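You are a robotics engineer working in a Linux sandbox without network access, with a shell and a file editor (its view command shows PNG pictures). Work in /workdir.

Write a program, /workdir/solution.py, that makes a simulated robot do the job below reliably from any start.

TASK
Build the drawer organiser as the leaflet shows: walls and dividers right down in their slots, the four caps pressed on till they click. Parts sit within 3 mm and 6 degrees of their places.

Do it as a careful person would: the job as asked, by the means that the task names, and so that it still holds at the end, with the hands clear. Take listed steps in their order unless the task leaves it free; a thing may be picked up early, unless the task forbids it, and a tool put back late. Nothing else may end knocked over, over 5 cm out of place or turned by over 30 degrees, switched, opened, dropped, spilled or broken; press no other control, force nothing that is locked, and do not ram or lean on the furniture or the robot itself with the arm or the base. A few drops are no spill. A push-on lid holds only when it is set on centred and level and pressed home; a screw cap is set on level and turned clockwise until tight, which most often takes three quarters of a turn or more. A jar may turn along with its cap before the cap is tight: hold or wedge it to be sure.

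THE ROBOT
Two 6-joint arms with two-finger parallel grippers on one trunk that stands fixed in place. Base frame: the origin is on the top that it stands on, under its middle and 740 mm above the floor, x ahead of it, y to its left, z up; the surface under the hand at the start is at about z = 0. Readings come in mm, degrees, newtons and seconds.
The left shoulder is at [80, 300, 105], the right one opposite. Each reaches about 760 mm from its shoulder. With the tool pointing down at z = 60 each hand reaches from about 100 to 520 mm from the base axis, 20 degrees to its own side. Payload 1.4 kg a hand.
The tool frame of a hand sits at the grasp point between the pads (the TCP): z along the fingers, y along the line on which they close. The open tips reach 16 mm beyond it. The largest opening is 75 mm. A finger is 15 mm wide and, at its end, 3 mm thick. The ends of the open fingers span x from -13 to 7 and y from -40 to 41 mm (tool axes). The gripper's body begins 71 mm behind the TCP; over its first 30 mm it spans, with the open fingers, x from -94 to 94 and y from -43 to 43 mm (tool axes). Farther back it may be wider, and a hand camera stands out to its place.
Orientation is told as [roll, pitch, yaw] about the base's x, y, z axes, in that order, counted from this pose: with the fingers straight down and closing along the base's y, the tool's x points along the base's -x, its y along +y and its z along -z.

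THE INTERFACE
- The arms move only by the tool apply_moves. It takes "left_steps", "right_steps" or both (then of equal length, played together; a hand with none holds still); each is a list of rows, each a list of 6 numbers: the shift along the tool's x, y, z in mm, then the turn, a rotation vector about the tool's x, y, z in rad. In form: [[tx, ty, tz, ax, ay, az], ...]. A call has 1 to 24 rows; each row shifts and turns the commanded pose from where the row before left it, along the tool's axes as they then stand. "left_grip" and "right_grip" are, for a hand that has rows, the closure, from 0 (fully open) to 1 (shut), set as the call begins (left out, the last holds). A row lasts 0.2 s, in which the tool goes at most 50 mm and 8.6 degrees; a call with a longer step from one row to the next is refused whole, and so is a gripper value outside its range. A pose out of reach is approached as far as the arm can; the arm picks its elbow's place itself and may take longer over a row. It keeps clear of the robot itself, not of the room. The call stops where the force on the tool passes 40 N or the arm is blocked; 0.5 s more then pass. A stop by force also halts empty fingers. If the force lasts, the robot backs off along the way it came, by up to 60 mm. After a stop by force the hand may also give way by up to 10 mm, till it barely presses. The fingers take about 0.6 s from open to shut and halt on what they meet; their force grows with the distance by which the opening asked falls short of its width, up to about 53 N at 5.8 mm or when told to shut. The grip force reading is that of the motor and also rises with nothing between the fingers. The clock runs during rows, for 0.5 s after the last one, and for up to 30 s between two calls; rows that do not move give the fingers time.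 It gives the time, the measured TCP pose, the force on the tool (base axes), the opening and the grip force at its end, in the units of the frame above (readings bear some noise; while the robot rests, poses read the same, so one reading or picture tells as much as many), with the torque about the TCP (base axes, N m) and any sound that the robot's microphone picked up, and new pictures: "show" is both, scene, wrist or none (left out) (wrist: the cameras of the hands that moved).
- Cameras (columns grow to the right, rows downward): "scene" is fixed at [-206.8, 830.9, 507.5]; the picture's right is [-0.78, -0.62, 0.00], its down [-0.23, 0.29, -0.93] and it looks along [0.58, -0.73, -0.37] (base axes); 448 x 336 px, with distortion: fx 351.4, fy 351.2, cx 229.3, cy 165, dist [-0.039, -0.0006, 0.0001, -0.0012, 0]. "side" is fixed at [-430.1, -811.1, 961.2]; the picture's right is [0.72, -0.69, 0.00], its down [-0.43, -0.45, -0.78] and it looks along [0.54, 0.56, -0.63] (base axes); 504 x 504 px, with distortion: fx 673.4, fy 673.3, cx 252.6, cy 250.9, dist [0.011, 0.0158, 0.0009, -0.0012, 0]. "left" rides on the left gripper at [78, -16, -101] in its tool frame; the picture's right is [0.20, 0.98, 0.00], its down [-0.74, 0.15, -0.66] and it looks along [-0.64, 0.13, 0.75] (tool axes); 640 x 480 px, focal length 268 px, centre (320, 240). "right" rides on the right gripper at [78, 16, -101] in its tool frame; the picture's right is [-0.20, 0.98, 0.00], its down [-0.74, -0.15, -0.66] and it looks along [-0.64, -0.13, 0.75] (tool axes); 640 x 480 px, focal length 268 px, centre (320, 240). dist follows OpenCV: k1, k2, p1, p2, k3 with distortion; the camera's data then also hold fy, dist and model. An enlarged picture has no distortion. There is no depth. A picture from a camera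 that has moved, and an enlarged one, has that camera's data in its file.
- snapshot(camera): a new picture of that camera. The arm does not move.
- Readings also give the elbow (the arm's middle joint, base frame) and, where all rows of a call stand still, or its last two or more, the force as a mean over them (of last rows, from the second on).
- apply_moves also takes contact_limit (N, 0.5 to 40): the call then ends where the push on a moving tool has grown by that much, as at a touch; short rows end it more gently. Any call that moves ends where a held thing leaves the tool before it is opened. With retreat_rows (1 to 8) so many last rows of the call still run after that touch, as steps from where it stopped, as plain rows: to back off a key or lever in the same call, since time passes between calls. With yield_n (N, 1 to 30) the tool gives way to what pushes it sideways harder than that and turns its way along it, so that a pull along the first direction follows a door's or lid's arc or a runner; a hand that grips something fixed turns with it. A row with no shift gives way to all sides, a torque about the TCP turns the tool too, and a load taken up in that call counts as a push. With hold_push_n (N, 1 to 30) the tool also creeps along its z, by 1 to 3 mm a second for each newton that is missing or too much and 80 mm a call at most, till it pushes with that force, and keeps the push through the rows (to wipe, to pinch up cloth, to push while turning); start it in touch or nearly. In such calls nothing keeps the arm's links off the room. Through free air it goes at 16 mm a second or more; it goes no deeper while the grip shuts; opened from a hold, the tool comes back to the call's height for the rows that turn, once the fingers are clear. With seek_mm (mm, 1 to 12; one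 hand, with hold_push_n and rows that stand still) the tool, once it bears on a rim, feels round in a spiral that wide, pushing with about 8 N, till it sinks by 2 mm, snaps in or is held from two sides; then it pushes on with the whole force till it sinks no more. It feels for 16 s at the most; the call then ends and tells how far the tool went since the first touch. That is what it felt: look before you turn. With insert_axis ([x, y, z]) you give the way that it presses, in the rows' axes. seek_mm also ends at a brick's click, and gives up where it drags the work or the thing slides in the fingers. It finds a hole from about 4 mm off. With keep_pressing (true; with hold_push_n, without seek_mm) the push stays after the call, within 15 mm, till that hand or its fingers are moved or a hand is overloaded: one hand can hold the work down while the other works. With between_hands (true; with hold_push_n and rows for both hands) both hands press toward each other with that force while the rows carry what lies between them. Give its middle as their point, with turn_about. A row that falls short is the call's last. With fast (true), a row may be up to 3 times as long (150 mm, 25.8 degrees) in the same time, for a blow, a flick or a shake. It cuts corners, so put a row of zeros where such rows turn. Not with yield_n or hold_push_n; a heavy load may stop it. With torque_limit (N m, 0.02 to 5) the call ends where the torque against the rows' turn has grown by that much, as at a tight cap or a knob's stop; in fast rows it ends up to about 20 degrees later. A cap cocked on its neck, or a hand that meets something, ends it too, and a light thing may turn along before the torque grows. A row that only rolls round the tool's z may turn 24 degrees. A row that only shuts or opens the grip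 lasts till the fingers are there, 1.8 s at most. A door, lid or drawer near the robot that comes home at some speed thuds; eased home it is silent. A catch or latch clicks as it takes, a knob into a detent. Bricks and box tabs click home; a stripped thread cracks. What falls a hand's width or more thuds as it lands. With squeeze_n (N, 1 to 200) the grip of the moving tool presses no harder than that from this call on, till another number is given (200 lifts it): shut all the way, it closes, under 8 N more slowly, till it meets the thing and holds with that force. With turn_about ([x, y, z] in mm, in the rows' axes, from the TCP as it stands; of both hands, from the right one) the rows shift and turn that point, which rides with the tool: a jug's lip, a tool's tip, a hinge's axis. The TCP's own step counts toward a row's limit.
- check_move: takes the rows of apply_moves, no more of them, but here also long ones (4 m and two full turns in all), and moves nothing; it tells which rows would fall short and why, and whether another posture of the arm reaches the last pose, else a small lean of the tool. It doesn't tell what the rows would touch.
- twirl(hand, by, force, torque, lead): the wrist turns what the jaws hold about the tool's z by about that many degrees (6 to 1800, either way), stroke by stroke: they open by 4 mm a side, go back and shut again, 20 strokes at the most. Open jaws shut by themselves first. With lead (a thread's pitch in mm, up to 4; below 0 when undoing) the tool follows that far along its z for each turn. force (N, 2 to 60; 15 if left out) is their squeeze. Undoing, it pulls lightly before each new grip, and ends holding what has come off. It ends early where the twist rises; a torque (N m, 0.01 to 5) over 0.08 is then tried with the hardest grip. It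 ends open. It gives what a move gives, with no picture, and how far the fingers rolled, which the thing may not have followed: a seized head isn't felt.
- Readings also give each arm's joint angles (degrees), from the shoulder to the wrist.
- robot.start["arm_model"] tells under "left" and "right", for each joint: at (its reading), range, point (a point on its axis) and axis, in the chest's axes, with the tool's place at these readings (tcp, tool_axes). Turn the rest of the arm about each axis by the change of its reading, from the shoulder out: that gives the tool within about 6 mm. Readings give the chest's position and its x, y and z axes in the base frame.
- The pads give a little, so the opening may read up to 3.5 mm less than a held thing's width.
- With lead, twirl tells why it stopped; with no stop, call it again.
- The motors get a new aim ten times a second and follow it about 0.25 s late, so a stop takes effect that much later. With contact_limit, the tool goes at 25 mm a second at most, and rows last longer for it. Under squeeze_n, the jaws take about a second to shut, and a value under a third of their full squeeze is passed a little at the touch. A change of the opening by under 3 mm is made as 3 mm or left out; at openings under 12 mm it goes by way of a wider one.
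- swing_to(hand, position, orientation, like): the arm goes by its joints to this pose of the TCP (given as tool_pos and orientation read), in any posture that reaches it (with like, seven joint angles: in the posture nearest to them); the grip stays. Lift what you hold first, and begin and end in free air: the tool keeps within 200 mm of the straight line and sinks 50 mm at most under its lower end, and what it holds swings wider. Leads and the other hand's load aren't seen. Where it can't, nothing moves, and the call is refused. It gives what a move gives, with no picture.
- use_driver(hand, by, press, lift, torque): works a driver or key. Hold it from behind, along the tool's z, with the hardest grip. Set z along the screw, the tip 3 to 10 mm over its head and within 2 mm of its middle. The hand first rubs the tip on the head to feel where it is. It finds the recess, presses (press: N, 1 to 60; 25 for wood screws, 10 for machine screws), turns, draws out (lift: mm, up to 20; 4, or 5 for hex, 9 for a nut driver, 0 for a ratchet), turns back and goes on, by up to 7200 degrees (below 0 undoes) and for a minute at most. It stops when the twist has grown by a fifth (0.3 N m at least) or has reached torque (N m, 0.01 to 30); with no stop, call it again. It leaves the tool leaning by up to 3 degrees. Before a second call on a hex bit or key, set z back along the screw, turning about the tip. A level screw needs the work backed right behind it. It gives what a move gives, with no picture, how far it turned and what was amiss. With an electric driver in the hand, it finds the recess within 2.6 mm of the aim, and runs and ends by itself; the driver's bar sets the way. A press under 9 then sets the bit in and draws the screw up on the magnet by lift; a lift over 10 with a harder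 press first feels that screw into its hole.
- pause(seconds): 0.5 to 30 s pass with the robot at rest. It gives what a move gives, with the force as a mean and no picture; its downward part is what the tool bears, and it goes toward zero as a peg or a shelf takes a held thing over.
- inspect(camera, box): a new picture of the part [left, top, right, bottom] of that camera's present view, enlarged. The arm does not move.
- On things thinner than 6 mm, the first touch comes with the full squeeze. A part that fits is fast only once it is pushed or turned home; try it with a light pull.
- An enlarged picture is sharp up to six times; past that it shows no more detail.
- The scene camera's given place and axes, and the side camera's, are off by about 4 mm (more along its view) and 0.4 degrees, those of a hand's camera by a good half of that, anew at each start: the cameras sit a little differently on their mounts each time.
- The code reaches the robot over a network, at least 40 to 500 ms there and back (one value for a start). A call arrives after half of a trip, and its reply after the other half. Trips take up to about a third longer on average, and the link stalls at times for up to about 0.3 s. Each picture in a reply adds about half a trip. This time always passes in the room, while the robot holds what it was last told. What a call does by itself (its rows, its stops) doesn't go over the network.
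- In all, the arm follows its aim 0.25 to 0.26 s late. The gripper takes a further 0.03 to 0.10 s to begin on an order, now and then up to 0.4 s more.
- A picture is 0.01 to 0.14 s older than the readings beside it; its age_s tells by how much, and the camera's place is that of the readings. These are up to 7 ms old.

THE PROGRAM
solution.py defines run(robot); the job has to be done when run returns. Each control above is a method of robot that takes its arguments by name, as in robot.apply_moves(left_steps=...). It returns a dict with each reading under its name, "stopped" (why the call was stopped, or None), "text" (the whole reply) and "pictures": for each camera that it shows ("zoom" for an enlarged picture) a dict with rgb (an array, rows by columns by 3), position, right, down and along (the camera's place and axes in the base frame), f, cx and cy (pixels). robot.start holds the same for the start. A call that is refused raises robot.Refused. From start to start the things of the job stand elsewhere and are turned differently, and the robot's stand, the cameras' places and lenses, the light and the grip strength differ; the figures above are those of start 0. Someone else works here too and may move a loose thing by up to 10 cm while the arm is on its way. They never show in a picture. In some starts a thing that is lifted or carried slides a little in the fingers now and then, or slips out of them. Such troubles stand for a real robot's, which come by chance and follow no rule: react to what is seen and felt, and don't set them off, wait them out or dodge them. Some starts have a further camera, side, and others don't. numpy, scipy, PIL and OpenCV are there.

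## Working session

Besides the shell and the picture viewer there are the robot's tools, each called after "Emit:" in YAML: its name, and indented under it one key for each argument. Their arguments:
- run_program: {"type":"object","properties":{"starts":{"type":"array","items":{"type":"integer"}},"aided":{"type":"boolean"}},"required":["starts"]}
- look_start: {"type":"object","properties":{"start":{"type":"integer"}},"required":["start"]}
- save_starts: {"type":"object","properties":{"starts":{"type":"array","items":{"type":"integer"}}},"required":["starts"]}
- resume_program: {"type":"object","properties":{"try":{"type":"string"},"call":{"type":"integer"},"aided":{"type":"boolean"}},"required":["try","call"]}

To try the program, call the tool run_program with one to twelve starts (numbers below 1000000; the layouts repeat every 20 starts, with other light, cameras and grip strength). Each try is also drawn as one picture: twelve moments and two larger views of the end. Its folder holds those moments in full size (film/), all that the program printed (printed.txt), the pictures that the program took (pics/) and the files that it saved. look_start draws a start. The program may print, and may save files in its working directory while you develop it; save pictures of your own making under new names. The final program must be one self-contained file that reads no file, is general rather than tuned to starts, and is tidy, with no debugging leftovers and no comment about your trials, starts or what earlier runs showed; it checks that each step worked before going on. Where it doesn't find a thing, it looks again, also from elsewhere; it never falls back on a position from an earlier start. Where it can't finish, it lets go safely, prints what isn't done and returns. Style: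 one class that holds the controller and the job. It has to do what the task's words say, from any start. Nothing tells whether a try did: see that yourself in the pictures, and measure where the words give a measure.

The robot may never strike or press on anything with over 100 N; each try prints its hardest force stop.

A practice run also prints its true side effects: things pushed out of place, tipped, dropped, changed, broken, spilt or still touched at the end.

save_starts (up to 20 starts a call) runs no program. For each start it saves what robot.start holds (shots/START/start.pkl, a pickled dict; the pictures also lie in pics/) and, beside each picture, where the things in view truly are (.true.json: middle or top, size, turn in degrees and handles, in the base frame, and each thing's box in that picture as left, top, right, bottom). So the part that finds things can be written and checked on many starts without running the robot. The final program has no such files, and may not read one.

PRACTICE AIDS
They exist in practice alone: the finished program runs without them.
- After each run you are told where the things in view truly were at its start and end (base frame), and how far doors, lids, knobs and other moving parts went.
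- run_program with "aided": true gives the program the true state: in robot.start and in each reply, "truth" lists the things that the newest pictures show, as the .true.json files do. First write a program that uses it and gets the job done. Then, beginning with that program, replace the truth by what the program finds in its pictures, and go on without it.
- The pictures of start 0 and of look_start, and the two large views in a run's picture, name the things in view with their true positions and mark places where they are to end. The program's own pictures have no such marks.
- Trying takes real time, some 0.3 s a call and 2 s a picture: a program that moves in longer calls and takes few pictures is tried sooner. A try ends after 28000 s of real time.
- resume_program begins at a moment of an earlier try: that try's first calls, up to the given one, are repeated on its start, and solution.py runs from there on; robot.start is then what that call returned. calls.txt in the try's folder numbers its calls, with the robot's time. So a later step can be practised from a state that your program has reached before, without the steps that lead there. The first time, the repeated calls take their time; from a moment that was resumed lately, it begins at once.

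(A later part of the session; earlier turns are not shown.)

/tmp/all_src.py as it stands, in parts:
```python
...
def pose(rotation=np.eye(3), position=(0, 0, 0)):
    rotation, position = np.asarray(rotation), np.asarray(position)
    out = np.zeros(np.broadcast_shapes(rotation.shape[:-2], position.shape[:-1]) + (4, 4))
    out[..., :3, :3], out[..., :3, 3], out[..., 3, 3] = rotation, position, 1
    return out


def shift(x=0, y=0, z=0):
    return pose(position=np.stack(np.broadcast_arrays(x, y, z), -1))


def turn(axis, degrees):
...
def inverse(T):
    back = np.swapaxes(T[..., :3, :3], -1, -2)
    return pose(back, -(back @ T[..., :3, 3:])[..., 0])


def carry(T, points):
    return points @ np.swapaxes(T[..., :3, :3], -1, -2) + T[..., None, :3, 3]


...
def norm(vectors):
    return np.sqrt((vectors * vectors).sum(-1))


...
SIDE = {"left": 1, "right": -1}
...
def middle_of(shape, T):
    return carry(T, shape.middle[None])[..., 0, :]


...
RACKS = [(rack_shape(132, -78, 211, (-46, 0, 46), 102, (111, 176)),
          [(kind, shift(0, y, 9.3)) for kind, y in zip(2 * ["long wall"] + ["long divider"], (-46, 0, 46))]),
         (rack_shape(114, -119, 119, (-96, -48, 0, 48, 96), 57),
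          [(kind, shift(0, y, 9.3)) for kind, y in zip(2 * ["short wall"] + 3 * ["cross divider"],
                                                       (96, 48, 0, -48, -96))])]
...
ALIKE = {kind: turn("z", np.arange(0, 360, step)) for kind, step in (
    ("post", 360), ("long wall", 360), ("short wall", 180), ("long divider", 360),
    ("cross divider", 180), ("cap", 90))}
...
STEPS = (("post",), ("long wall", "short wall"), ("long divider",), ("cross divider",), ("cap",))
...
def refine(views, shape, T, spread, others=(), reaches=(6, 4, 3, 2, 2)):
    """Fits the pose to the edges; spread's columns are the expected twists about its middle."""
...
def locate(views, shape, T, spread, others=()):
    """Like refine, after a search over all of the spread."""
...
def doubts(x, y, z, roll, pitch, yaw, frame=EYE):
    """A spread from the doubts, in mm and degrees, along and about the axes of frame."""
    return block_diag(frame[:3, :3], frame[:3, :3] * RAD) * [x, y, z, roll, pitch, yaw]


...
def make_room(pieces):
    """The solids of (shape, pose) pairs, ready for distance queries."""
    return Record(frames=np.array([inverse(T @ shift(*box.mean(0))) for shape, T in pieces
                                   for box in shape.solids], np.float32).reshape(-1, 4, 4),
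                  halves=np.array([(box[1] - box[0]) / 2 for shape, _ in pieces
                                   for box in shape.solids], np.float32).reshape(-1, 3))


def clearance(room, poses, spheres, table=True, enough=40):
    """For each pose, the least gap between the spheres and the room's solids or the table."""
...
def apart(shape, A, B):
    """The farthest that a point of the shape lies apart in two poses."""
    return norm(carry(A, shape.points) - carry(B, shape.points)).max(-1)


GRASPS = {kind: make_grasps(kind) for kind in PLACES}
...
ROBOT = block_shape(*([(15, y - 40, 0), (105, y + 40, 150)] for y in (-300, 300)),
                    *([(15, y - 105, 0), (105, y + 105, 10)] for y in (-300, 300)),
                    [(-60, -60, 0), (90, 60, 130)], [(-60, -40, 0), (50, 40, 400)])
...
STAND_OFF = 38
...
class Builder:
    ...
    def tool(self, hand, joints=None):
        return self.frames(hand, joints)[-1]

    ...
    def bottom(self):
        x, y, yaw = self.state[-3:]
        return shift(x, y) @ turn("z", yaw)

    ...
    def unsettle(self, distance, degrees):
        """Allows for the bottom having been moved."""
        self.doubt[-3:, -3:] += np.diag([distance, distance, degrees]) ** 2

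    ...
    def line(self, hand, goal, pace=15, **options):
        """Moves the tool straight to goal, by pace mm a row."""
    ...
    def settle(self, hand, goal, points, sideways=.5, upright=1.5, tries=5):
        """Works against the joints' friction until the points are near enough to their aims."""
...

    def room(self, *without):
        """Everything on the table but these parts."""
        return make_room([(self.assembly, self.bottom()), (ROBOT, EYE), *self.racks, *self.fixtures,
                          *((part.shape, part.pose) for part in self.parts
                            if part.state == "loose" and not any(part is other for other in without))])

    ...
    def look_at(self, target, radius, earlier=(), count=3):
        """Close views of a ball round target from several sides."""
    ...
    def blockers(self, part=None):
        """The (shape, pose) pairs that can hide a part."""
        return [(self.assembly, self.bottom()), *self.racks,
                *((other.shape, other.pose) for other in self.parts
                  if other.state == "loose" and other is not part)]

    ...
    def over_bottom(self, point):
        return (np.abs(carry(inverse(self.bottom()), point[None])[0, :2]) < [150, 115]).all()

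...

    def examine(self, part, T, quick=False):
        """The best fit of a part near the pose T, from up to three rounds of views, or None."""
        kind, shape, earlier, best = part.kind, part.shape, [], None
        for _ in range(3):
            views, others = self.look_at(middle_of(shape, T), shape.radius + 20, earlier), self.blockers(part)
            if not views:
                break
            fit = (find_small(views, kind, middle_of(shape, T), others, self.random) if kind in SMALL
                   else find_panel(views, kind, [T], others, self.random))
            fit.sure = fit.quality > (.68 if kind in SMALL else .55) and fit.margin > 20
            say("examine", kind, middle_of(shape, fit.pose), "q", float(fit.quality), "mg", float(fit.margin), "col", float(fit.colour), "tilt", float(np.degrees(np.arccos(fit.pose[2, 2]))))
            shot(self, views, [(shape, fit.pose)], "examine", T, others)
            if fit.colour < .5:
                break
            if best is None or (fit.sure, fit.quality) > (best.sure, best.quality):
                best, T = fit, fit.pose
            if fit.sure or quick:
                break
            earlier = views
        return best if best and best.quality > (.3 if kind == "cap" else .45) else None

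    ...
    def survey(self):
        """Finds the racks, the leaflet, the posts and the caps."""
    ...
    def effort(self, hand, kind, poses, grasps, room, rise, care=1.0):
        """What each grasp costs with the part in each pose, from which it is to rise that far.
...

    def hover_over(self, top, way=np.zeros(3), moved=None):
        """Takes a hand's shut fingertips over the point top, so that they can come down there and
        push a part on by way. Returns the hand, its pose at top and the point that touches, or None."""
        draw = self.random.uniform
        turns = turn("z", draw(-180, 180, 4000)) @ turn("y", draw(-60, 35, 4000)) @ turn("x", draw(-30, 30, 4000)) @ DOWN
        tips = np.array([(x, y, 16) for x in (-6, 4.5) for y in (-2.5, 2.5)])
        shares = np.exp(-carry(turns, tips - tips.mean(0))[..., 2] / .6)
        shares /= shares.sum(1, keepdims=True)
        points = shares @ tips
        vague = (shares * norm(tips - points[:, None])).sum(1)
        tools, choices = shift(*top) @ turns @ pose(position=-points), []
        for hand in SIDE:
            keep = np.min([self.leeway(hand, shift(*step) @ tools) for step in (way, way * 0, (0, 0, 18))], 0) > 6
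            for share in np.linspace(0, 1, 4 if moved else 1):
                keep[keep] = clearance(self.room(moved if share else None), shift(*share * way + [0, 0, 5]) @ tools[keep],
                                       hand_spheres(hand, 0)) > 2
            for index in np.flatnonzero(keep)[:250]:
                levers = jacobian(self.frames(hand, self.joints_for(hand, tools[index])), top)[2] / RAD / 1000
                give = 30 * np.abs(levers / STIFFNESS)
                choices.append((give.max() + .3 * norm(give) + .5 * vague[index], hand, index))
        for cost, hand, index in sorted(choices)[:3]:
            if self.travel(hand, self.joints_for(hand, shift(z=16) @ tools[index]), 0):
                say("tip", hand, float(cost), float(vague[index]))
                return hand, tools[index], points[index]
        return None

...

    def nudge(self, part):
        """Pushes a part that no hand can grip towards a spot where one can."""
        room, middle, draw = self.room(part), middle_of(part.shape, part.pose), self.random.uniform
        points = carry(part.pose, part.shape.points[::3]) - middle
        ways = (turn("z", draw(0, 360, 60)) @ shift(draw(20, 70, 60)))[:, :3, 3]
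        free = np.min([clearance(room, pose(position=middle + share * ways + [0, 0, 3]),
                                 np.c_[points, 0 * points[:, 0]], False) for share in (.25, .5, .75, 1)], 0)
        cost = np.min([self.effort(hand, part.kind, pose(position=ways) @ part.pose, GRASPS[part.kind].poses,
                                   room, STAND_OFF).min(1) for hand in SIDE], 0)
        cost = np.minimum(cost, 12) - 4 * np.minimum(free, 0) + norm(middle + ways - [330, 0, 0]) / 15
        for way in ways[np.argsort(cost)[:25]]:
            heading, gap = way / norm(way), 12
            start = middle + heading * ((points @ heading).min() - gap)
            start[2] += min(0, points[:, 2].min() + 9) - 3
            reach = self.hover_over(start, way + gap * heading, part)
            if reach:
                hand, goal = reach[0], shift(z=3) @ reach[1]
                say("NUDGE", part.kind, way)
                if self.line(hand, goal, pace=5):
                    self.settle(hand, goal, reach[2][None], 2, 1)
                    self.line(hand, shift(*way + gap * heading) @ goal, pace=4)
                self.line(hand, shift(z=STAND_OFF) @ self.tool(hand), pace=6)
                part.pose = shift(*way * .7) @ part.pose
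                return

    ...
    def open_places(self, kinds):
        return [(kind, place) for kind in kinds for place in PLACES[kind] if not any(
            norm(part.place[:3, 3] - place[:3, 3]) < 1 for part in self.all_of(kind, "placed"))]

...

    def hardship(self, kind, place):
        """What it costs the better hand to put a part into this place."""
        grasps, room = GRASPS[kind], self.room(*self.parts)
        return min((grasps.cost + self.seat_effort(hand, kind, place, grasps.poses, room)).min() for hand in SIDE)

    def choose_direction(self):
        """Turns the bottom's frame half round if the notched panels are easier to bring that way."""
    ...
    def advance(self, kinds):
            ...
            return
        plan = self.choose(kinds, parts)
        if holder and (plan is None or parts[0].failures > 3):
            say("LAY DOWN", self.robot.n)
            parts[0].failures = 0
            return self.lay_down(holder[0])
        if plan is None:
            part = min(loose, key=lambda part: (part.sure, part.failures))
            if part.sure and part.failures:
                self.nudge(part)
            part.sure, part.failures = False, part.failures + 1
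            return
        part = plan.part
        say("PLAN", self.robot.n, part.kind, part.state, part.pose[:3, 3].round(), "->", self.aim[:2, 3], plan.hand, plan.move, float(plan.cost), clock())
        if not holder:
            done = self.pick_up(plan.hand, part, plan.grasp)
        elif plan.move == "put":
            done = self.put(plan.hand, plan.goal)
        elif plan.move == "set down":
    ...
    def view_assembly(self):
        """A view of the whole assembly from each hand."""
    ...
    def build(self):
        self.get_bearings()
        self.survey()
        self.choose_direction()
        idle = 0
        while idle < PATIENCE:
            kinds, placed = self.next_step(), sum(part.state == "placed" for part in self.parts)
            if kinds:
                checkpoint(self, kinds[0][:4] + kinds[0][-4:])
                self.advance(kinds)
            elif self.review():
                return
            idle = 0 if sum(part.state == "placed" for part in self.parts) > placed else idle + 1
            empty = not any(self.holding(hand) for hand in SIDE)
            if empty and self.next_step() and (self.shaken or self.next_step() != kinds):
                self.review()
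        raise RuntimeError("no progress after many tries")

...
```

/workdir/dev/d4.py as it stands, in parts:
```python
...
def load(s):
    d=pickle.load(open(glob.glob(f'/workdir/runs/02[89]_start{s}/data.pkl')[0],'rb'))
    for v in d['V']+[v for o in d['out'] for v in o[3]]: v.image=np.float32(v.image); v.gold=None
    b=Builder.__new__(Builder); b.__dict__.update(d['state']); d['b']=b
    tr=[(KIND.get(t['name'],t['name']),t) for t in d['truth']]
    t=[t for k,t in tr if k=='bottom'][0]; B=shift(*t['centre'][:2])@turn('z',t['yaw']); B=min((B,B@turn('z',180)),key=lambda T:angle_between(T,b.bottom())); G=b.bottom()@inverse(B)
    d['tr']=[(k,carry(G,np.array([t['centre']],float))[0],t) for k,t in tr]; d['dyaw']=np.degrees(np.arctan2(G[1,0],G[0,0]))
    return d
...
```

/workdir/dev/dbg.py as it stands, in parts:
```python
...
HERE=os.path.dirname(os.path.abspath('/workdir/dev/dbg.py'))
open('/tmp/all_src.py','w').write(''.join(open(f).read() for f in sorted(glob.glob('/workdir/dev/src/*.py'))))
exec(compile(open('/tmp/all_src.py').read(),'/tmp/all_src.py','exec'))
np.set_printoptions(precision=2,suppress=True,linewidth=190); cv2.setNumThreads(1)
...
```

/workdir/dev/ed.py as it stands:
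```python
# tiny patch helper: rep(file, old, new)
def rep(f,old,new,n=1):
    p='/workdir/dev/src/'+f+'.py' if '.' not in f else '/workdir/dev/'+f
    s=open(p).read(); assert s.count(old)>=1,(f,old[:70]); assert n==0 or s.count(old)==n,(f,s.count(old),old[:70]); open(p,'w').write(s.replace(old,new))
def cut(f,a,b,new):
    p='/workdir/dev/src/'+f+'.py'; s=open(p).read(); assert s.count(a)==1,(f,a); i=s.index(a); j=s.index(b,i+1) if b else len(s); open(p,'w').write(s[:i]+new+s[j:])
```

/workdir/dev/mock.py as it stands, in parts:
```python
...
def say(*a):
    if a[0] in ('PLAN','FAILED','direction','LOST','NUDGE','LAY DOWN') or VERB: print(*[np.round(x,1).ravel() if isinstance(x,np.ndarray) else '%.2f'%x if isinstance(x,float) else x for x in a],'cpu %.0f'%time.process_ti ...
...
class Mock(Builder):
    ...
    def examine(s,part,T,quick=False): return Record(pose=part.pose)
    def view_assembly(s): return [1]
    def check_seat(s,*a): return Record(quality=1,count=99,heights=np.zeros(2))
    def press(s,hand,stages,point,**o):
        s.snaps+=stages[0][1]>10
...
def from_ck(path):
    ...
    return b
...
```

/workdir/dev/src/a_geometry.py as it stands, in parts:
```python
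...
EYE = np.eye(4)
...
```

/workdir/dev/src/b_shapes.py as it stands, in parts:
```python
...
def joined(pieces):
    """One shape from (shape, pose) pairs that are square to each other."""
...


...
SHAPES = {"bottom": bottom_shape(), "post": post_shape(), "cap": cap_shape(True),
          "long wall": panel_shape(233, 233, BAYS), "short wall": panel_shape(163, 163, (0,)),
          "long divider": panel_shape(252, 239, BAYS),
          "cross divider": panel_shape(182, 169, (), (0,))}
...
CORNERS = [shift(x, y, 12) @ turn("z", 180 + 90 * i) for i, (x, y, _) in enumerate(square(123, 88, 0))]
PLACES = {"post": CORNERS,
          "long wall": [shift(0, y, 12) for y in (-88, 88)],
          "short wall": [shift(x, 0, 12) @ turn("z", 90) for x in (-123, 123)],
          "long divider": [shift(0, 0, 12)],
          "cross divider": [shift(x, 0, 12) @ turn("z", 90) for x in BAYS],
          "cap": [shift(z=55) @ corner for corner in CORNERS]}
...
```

View /workdir/dev/m.png

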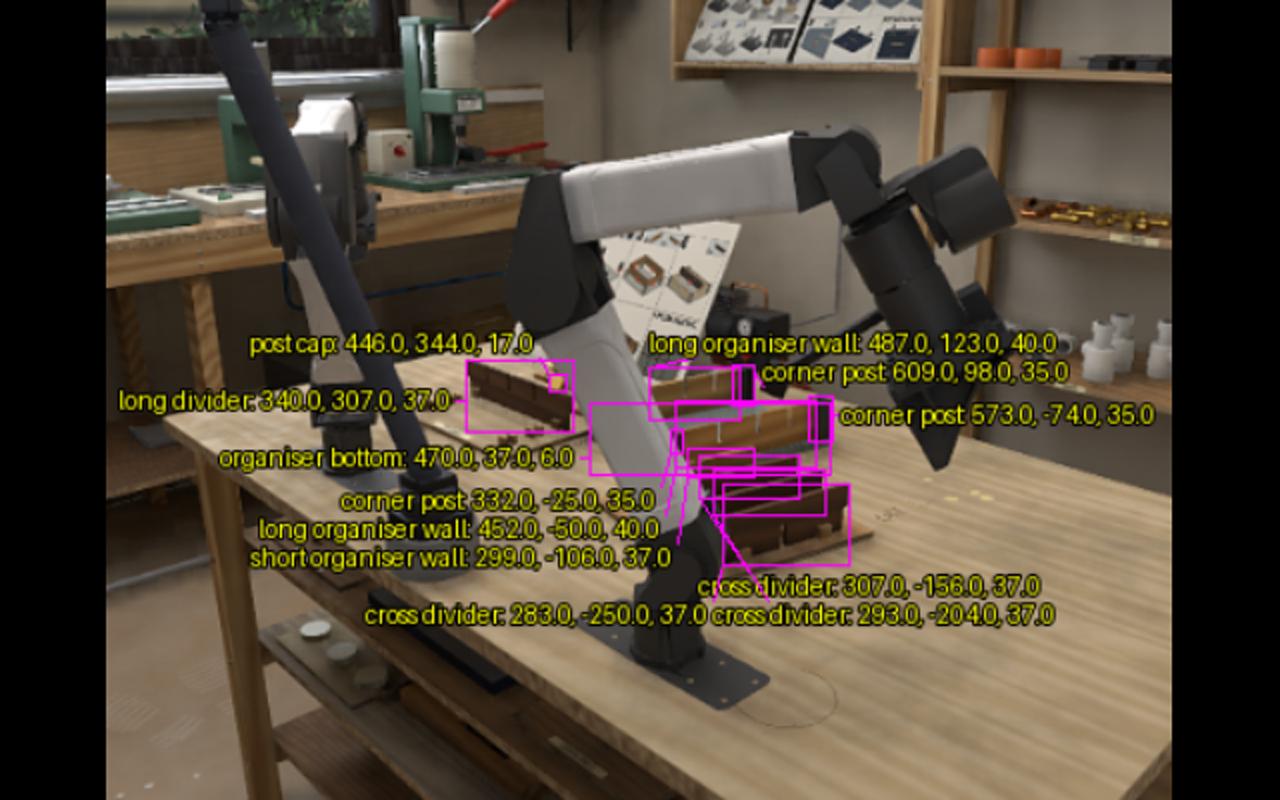

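```bash
cd /workdir/dev; export OMP_NUM_THREADS=1 OPENBLAS_NUM_THREADS=1; cat > t.py <<'E'
from mock import *
import json
b=from_ck('../runs/035_start138/ck_postpost.pkl'); b.racks=[]; b.fixtures=[]; b.parts=[]; b.state[:]=0
for s in range(20):
    t=[x for x in json.load(open(f'/workdir/shots/{s}/pics/000_scene.true.json'))['things'] if x['name']=='organiser bottom'][0]
    out=[]
    for d in (0,20,40):
        b.state[-3:]=t['centre'][0]-d,t['centre'][1],t['yaw']; 
        b.assembly=joined([(SHAPES['bottom'],EYE)]+[(SHAPES['post'],T) for T in CORNERS])
        h=[max(b.hardship(k,p) for p in PLACES[k]) for k in ('long wall','short wall','cross divider','cap')]
        out.append(' '.join('%4.1f'%x for x in h))
    print('%2d'%s,t['centre'][:2],'%4d'%t['yaw'],' | '.join(out))
E
time python3 t.py
```

```text
 0 [310.0, -68.0]   -1  1.0  1.4  1.1  2.5 |  1.0  1.3  1.0  2.4 |  1.0  1.2  1.0  2.4
 1 [351.0, 23.0] -177  1.0  1.7  1.3  2.6 |  1.0  1.5  1.2  2.4 |  0.9  1.4  1.1  2.4
 2 [325.0, 47.0]   91  1.2  1.0  1.0  2.3 |  1.2  1.0  1.0  2.1 |  1.1  1.0  1.0  2.0
 3 [360.0, -50.0]  -90  1.5  1.0  1.1  2.4 |  1.4  1.0  1.1  2.3 |  1.2  1.0  1.1  2.3
 4 [371.0, -158.0]   -1  1.0  2.1  1.1  2.7 |  1.0  1.7  1.0  2.5 |  1.0  1.4  1.0  2.4
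 5 [393.0, 20.0] -176  1.0  2.1  1.5  2.8 |  1.0  2.0  1.4  2.7 |  1.0  1.6  1.3  2.6
 6 [355.0, -167.0]    3  1.0  2.1  1.1  2.5 |  0.9  1.6  1.0  2.4 |  0.9  1.3  1.0  2.3
 7 [440.0, 56.0]   89  3.2  1.1  1.3  2.8 |  2.5  1.1  1.2  2.7 |  2.1  1.1  1.1  2.7
 8 [374.0, -148.0] -172  1.0  2.7  1.4  2.7 |  1.0  2.4  1.2  2.5 |  0.9  1.8  1.1  2.4
 9 [325.0, -61.0]  -92  1.2  1.0  1.1  2.3 |  1.1  1.0  1.1  2.3 |  1.1  1.0  1.1  2.1
10 [334.0, -109.0] -169  1.0  1.8  1.2  2.6 |  1.0  1.5  1.1  2.5 |  1.0  1.4  1.0  2.4
11 [322.0, -5.0]   83  1.2  0.9  1.1  2.2 |  1.1  0.9  1.1  2.0 |  1.1  0.9  1.1  1.9
12 [281.0, -25.0] -173  1.0  1.2  1.1  2.2 |  1.0  1.3  1.0  3.0 |  1.0  2.3  1.0  3.0
13 [400.0, 18.0]   10  1.0  2.0  1.4  2.9 |  1.0  1.7  1.2  2.7 |  1.0  1.5  1.1  2.7
14 [427.0, -179.0]    0  1.0  inf  1.4  2.9 |  1.0  inf  1.3  2.7 |  1.0  2.9  1.2  2.7
15 [326.0, -23.0]  174  1.0  1.5  1.1  2.4 |  0.9  1.3  1.1  2.4 |  0.9  1.2  1.0  2.3
16 [339.0, -3.0]  -84  1.4  1.0  1.1  2.3 |  1.2  0.9  1.1  2.1 |  1.1  0.9  1.1  2.0
17 [437.0, 53.0]  177  1.2  4.0  2.0  3.3 |  1.1  3.5  1.7  3.3 |  1.1  2.7  1.5  2.9
18 [443.0, -26.0] -179  1.1  inf  2.0  3.3 |  1.1  3.6  1.8  3.1 |  1.0  2.8  1.8  2.8
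19 [403.0, 51.0]  170  1.1  2.3  1.6  2.8 |  1.1  2.0  1.5  2.8 |  1.1  1.8  1.3  2.8
real	0m19.218s
user	0m19.056s
sys	0m0.095s
```

```bash
cd /workdir/dev; export OMP_NUM_THREADS=1 OPENBLAS_NUM_THREADS=1; python3 - <<'E'
from ed import *
rep('f_motion','''    def room(self, *without):
        """Everything on the table but these parts."""
        return make_room([(self.assembly, self.bottom()), (ROBOT, EYE), *self.racks, *self.fixtures,
''','''    def room(self, *without, bottom=True):
        """Everything on the table but these parts."""
        return make_room([(self.assembly, self.bottom())] * bottom + [(ROBOT, EYE), *self.racks, *self.fixtures,
''')
rep('j_job','''    def hover_over(self, top, way=np.zeros(3), moved=None):
        """Takes a hand's shut fingertips over the point top, so that they can come down there and
        push a part on by way. Returns the hand, its pose at top and the point that touches, or None."""''','''    def hover_over(self, top, way=np.zeros(3), room=None):
        """Takes a hand's shut fingertips over the point top, so that they can come down there and go
        on by way through the room. Returns the hand, its pose at top and the lowest point, or None."""''')
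rep('j_job','''            for share in np.linspace(0, 1, 4 if moved else 1):
                keep[keep] = clearance(self.room(moved if share else None), shift(''','''            for share in np.linspace(0, 1, 4 if room else 1):
                keep[keep] = clearance(room if share else self.room(), shift(''')
cut('j_job','    def nudge(','    # ----','''    def free_ways(self, shape, T, room):
        """Random ways along which a thing can slide without meeting anything."""
        draw, spheres = self.random.uniform, np.c_[shape.points[::3], 0 * shape.points[::3, 0]]
        ways = (turn("z", draw(0, 360, 80)) @ shift(draw(15, 48, 80)))[:, :3, 3]
        gaps = [clearance(room, pose(position=share * ways + [0, 0, 3]) @ T, spheres, False)
                for share in (0, .25, .5, .75, 1)]
        return ways[np.min(gaps, 0) > np.minimum(gaps[0] - 1, 2)]

    def slide(self, shape, T, way, room):
        """Pushes a thing along from behind; returns whether a hand could get at it."""
        middle = middle_of(shape, T)
        middle[2] = min(middle[2], carry(T, shape.points)[:, 2].min() + 8)
        behind = middle - np.outer(np.arange(220), way / norm(way))
        gaps = clearance(make_room([(shape, T)]), pose(position=behind), np.zeros((1, 4)), False)
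        touch, start = (behind[np.flatnonzero(gaps < gap).max(initial=0)] for gap in (3, 13))
        reach = self.hover_over(start - [0, 0, 3], touch - start + way, room)
        if reach:
            hand, goal, point = reach[0], shift(z=3) @ reach[1], reach[2]
            say("NUDGE", shape.radius, way)
            if self.line(hand, goal, pace=5):
                self.settle(hand, goal, point[None], 2, 1)
                self.line(hand, shift(*touch - start + way) @ goal, pace=4)
            self.line(hand, shift(*-6 * way / norm(way) + [0, 0, STAND_OFF]) @ self.tool(hand), pace=6)
        return bool(reach)

    def nudge(self, part):
        """Pushes a part that no hand can use as it lies towards a spot where one can grip it."""
        room = self.room(part)
        ways = self.free_ways(part.shape, part.pose, room)
        poses = pose(position=ways) @ part.pose
        cost = np.min([self.effort(hand, part.kind, poses, GRASPS[part.kind].poses, room, STAND_OFF)
                       for hand in SIDE], (0, 2), initial=12) + norm(poses[:, :3, 3] - [330, 0, 0]) / 15
        for index in np.argsort(cost)[:25]:
            if self.slide(part.shape, part.pose, ways[index], room):
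                part.pose = poses[index]
                return

    def draw_bottom(self):
        """Slides the bottom nearer if a wall's place is at the end of the arms' reach."""
        def worst(way):
            return max(min(self.hardship(kind, self.bottom() @ place, way), 12) for kind, place in far)

        far = sorted(self.open_places(STEPS[1]), key=lambda item: -(self.bottom() @ item[1])[0, 3])[:1]
        if not far or worst(np.zeros(3)) < 3:
            return
        carried = [part for part in self.parts if part.state == "loose"
                   and self.over_bottom(middle_of(part.shape, part.pose))]
        room = self.room(*carried, bottom=False)
        ways = self.free_ways(self.assembly, self.bottom(), room)
        cost = np.array([worst(way) + way[0] / 200 + norm(way) / 80 for way in ways])
        for index in np.argsort(cost)[:8]:
            if cost[index] < worst(np.zeros(3)) and self.slide(self.assembly, self.bottom(), ways[index], room):
                self.state[-3:-1] += ways[index, :2]
                self.unsettle(8, 4)
                for part in carried:
                    part.pose, part.sure = shift(*ways[index]) @ part.pose, False
                self.view_assembly()
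                return

''')
rep('j_job','''max(min(self.hardship(kind, self.bottom() @ place, way), 12) for kind, place in far)''','''min(self.hardship(far[0][0], inverse(self.bottom()) @ shift(*way) @ self.bottom() @ far[0][1], False), 12)''')
rep('j_job','''    def hardship(self, kind, place):
        """What it costs the better hand to put a part into this place."""
        grasps, room = GRASPS[kind], self.room(*self.parts)''','''    def hardship(self, kind, place, bottom=True):
        """What it costs the better hand to put a part into this place."""
        grasps, room = GRASPS[kind], self.room(*self.parts, bottom=bottom)''')
rep('j_job','''        self.survey()
        self.choose_direction()''','''        self.survey()
        self.draw_bottom()
        self.choose_direction()''')
rep('j_job','''            if part.sure and part.failures:
                self.nudge(part)
''','''            if part.sure and part.failures and self.in_rack(part):
                self.draw_bottom()
            elif part.sure and part.failures:
                self.nudge(part)
''')
rep('g_look','''    def examine(self''','''    def in_rack(self, part):
        """Whether the part is a panel that stands between a rack's holders."""
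        return part.state == "loose" and any(
            kind == part.kind and (np.abs((inverse(T @ slot) @ part.pose)[:3, 3]) < [40, 8, 5]).all()
            for (_, T), (_, load) in zip(self.racks, RACKS) for kind, slot in load)

    def follow_racks(self, views):
        """Finds a rack anew that has been moved, and with it what lies on it."""
        for index, (rack, T) in enumerate(self.racks):
            low, high = rack.solids[0]
            riders = [part for part in self.parts if part.state == "loose" and (np.abs(
                middle_of(part.shape, inverse(T) @ part.pose) - (low + high) / 2) < (high - low) / 2)[:2].all()]
            slots = [(SHAPES[kind], slot) for kind, slot in RACKS[index][1]
                     if any(apart(part.shape, part.pose, T @ slot @ ALIKE[kind]).min() < 12
                            for part in riders if part.kind == kind)]
            shape = joined([(rack, EYE), *slots])
            still = refine(views, shape, T, doubts(2, 2, 1, .3, .3, .5), (), (8, 6, 4, 3, 2))
            if still.count > 300 and still.quality < .4:
                fit = locate(views, shape, T, doubts(20, 20, .5, .1, .1, 6))
                say("rack again", float(still.quality), float(fit.quality), fit.count, fit.pose[:3, 3] - T[:3, 3])
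                if fit.quality > max(.45, still.quality + .2):
                    self.racks[index] = rack, fit.pose
                    for part in riders:
                        part.pose = fit.pose @ inverse(T) @ part.pose
            else: say("rack still", float(still.quality), still.count)

    def examine(self''')
rep('g_look','''            views, others = self.look_at(middle_of(shape, T), shape.radius + 20, earlier), self.blockers(part)
            if not views:
                break
''','''            views = self.look_at(middle_of(shape, T), shape.radius + 20, earlier)
            if not views:
                break
            if part.failures:
                self.follow_racks(views)
            others = self.blockers(part)
''')
rep('mock.py',"    def view_assembly(s): return [1]\n","    def view_assembly(s): return [1]\n    def follow_racks(s,v): pass\n")
E
cat > mockall.sh <<'E'
#!/bin/bash
# mockall.sh RUNGLOB... : mock each run's surveyed world, two at a time; prints the unusual moves
export OMP_NUM_THREADS=1 OPENBLAS_NUM_THREADS=1; cd /workdir/dev
ls -d $(for a in "$@"; do echo ../runs/$a*; done) | xargs -P2 -I{} sh -c 'timeout 500 python3 mock.py {}/ck_postpost.pkl > /tmp/mock_$(basename {}).txt 2>&1'
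for d in $(for a in "$@"; do ls -d ../runs/$a*; done); do f=/tmp/mock_$(basename $d).txt; echo "== $(basename $d) $(grep -c PLAN $f) moves"; grep -v 'PLAN.* put [0-5]\.\|^direction\|PLAN.*held.*\(put\|down\|over\)' $f | sed 's/  */ /g; s/\[ /[/g' | cut -c1-110 | tail -${N:-14}; done
E
chmod +x mockall.sh; sed -i "s#open('/tmp/all_src.py','w')#SRC='/tmp/all_src%d.py'%(os.getpid()%2 if 0 else os.getpid()); open(SRC,'w')#; s#exec(compile(open('/tmp/all_src.py').read(),'/tmp/all_src.py','exec'))#exec(compile(open(SRC).read(),SRC,'exec')); import atexit; atexit.register(os.remove,SRC)#" dbg.py; time ./mockall.sh 035
```

```text
== 035_start122 34 moves
PLAN 210 post loose [380. 187. 26.] -> [-123. 88.] right set down 9.04 cpu 23
PLAN 477 cap loose [493. 304. 19.] -> [123. 88.] left put 7.65 cpu 35
The organiser is built.
== 035_start124 39 moves
PLAN 185 post loose [349. 245. 19.] -> [-123. 88.] left set down 6.35 cpu 20
PLAN 234 post loose [374. 23. 22.] -> [123. -88.] left hand over 11.00 cpu 43
PLAN 437 cap loose [446. 237. 18.] -> [-123. 88.] left set down 8.33 cpu 54
PLAN 475 cap loose [421. -3. 11.] -> [123. -88.] left put 9.86 cpu 60
PLAN 502 cap loose [414. 183. 18.] -> [123. 88.] left set down 9.01 cpu 63
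The organiser is built.
== 035_start125 33 moves
NUDGE 18.09 [1.2 -41.5 0. ] cpu 12
NUDGE 18.09 [1.1 -44.4 0. ] cpu 13
PLAN 467 cap loose [530. 197. 16.] -> [123. -88.] left hand over 15.70 cpu 16
The organiser is built.
== 035_start126 39 moves
PLAN 168 post loose [410. 247. 20.] -> [-123. 88.] left set down 6.52 cpu 12
PLAN 198 post loose [437. -2. 12.] -> [123. 88.] left hand over 11.33 cpu 22
PLAN 228 post loose [376. 114. 22.] -> [123. -88.] left hand over 16.35 cpu 27
PLAN 411 cap loose [475. 248. 20.] -> [-123. -88.] left put 7.10 cpu 35
PLAN 435 cap loose [474. 123. 19.] -> [-123. 88.] left set down 9.97 cpu 38
PLAN 472 cap loose [532. 43. 17.] -> [123. 88.] left hand over 17.48 cpu 44
The organiser is built.
== 035_start133 34 moves
PLAN 234 short wall loose [287. -219. 8.] -> [-123. 0.] left put 6.97 cpu 5
PLAN 401 cap loose [439. 170. 19.] -> [-123. 88.] left set down 9.35 cpu 15
The organiser is built.
== 035_start138 36 moves
NUDGE 168.11 [-27.5 -13.9 0. ] cpu 4
PLAN 205 post loose [428. 155. 12.] -> [123. 88.] left hand over 15.34 cpu 19
PLAN 411 cap loose [444. 344. 19.] -> [-123. 88.] left set down 9.97 cpu 40
PLAN 473 cap loose [519. 303. 16.] -> [123. 88.] left hand over 15.57 cpu 49
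The organiser is built.
real	2m30.517s
user	4m6.994s
sys	0m2.488s
```

```bash
cd /workdir; ls dev dev/src; wc -l dev/src/*; cat dev/build.sh; ls runs | tail -10
```

```text
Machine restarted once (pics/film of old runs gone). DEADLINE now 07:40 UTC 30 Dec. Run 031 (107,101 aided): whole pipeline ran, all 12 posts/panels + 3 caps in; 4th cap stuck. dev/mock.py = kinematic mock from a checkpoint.
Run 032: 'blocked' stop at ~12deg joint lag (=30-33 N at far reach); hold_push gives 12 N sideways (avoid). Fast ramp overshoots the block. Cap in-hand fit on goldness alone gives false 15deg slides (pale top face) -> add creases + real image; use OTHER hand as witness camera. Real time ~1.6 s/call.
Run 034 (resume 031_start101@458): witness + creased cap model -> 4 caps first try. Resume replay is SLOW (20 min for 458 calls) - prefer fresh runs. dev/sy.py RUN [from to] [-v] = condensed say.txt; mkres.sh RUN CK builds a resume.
Replaced drag by nudge (side push with shut tips); dev/top.py CK = top view of a checkpoint's world.
Run 035 (122,124,125,126,133,138 aided; 6 in parallel = same 2.5 s/call): only 122 built. 124 NaN joints crash; 125 plate lost (right); 126/133/138 no progress, racks/plate pushed.
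dev:
base0.py
build.sh
cal1.pkl
cal1.py
cal2.py
cal3.pkl
cal3.py
cal4.py
ck.py
d4.py
d5.py
dbg.py
devkit.py
ed.py
ex1.py
ex1run.py
ex2run.py
ex3.py
ex4.py
ex5.py
ins.py
kin.py
m.png
m2.png
main.py
mkres.sh
mock.py
mockall.sh
mon.sh
mont.py
off.py
plot.py
res.py
src
src_031
summ.py
sy.py
t.py
t2.py
t3.py
top.py
vis.py

dev/src:
a_geometry.py
b_shapes.py
c_vision.py
c_z_find.py
d_grasps.py
e_state.py
f_motion.py
g_look.py
h_plan.py
i_insert.py
j_job.py
   153 dev/src/a_geometry.py
   194 dev/src/b_shapes.py
   244 dev/src/c_vision.py
   232 dev/src/c_z_find.py
   161 dev/src/d_grasps.py
   159 dev/src/e_state.py
   172 dev/src/f_motion.py
   328 dev/src/g_look.py
   132 dev/src/h_plan.py
    67 dev/src/i_insert.py
   447 dev/src/j_job.py
  2289 total
#!/bin/bash
# build.sh [extra files appended after devkit]; without arguments: the final program
cd /workdir/dev
if [ $# = 0 ]; then cat src/*.py > ../solution.py; else cat src/*.py devkit.py "$@" > ../solution.py; fi
python3 -m py_compile ../solution.py && wc -l ../solution.py
031_start107
032_start1
033_start101
034_start101
035_start122
035_start124
035_start125
035_start126
035_start133
035_start138
```

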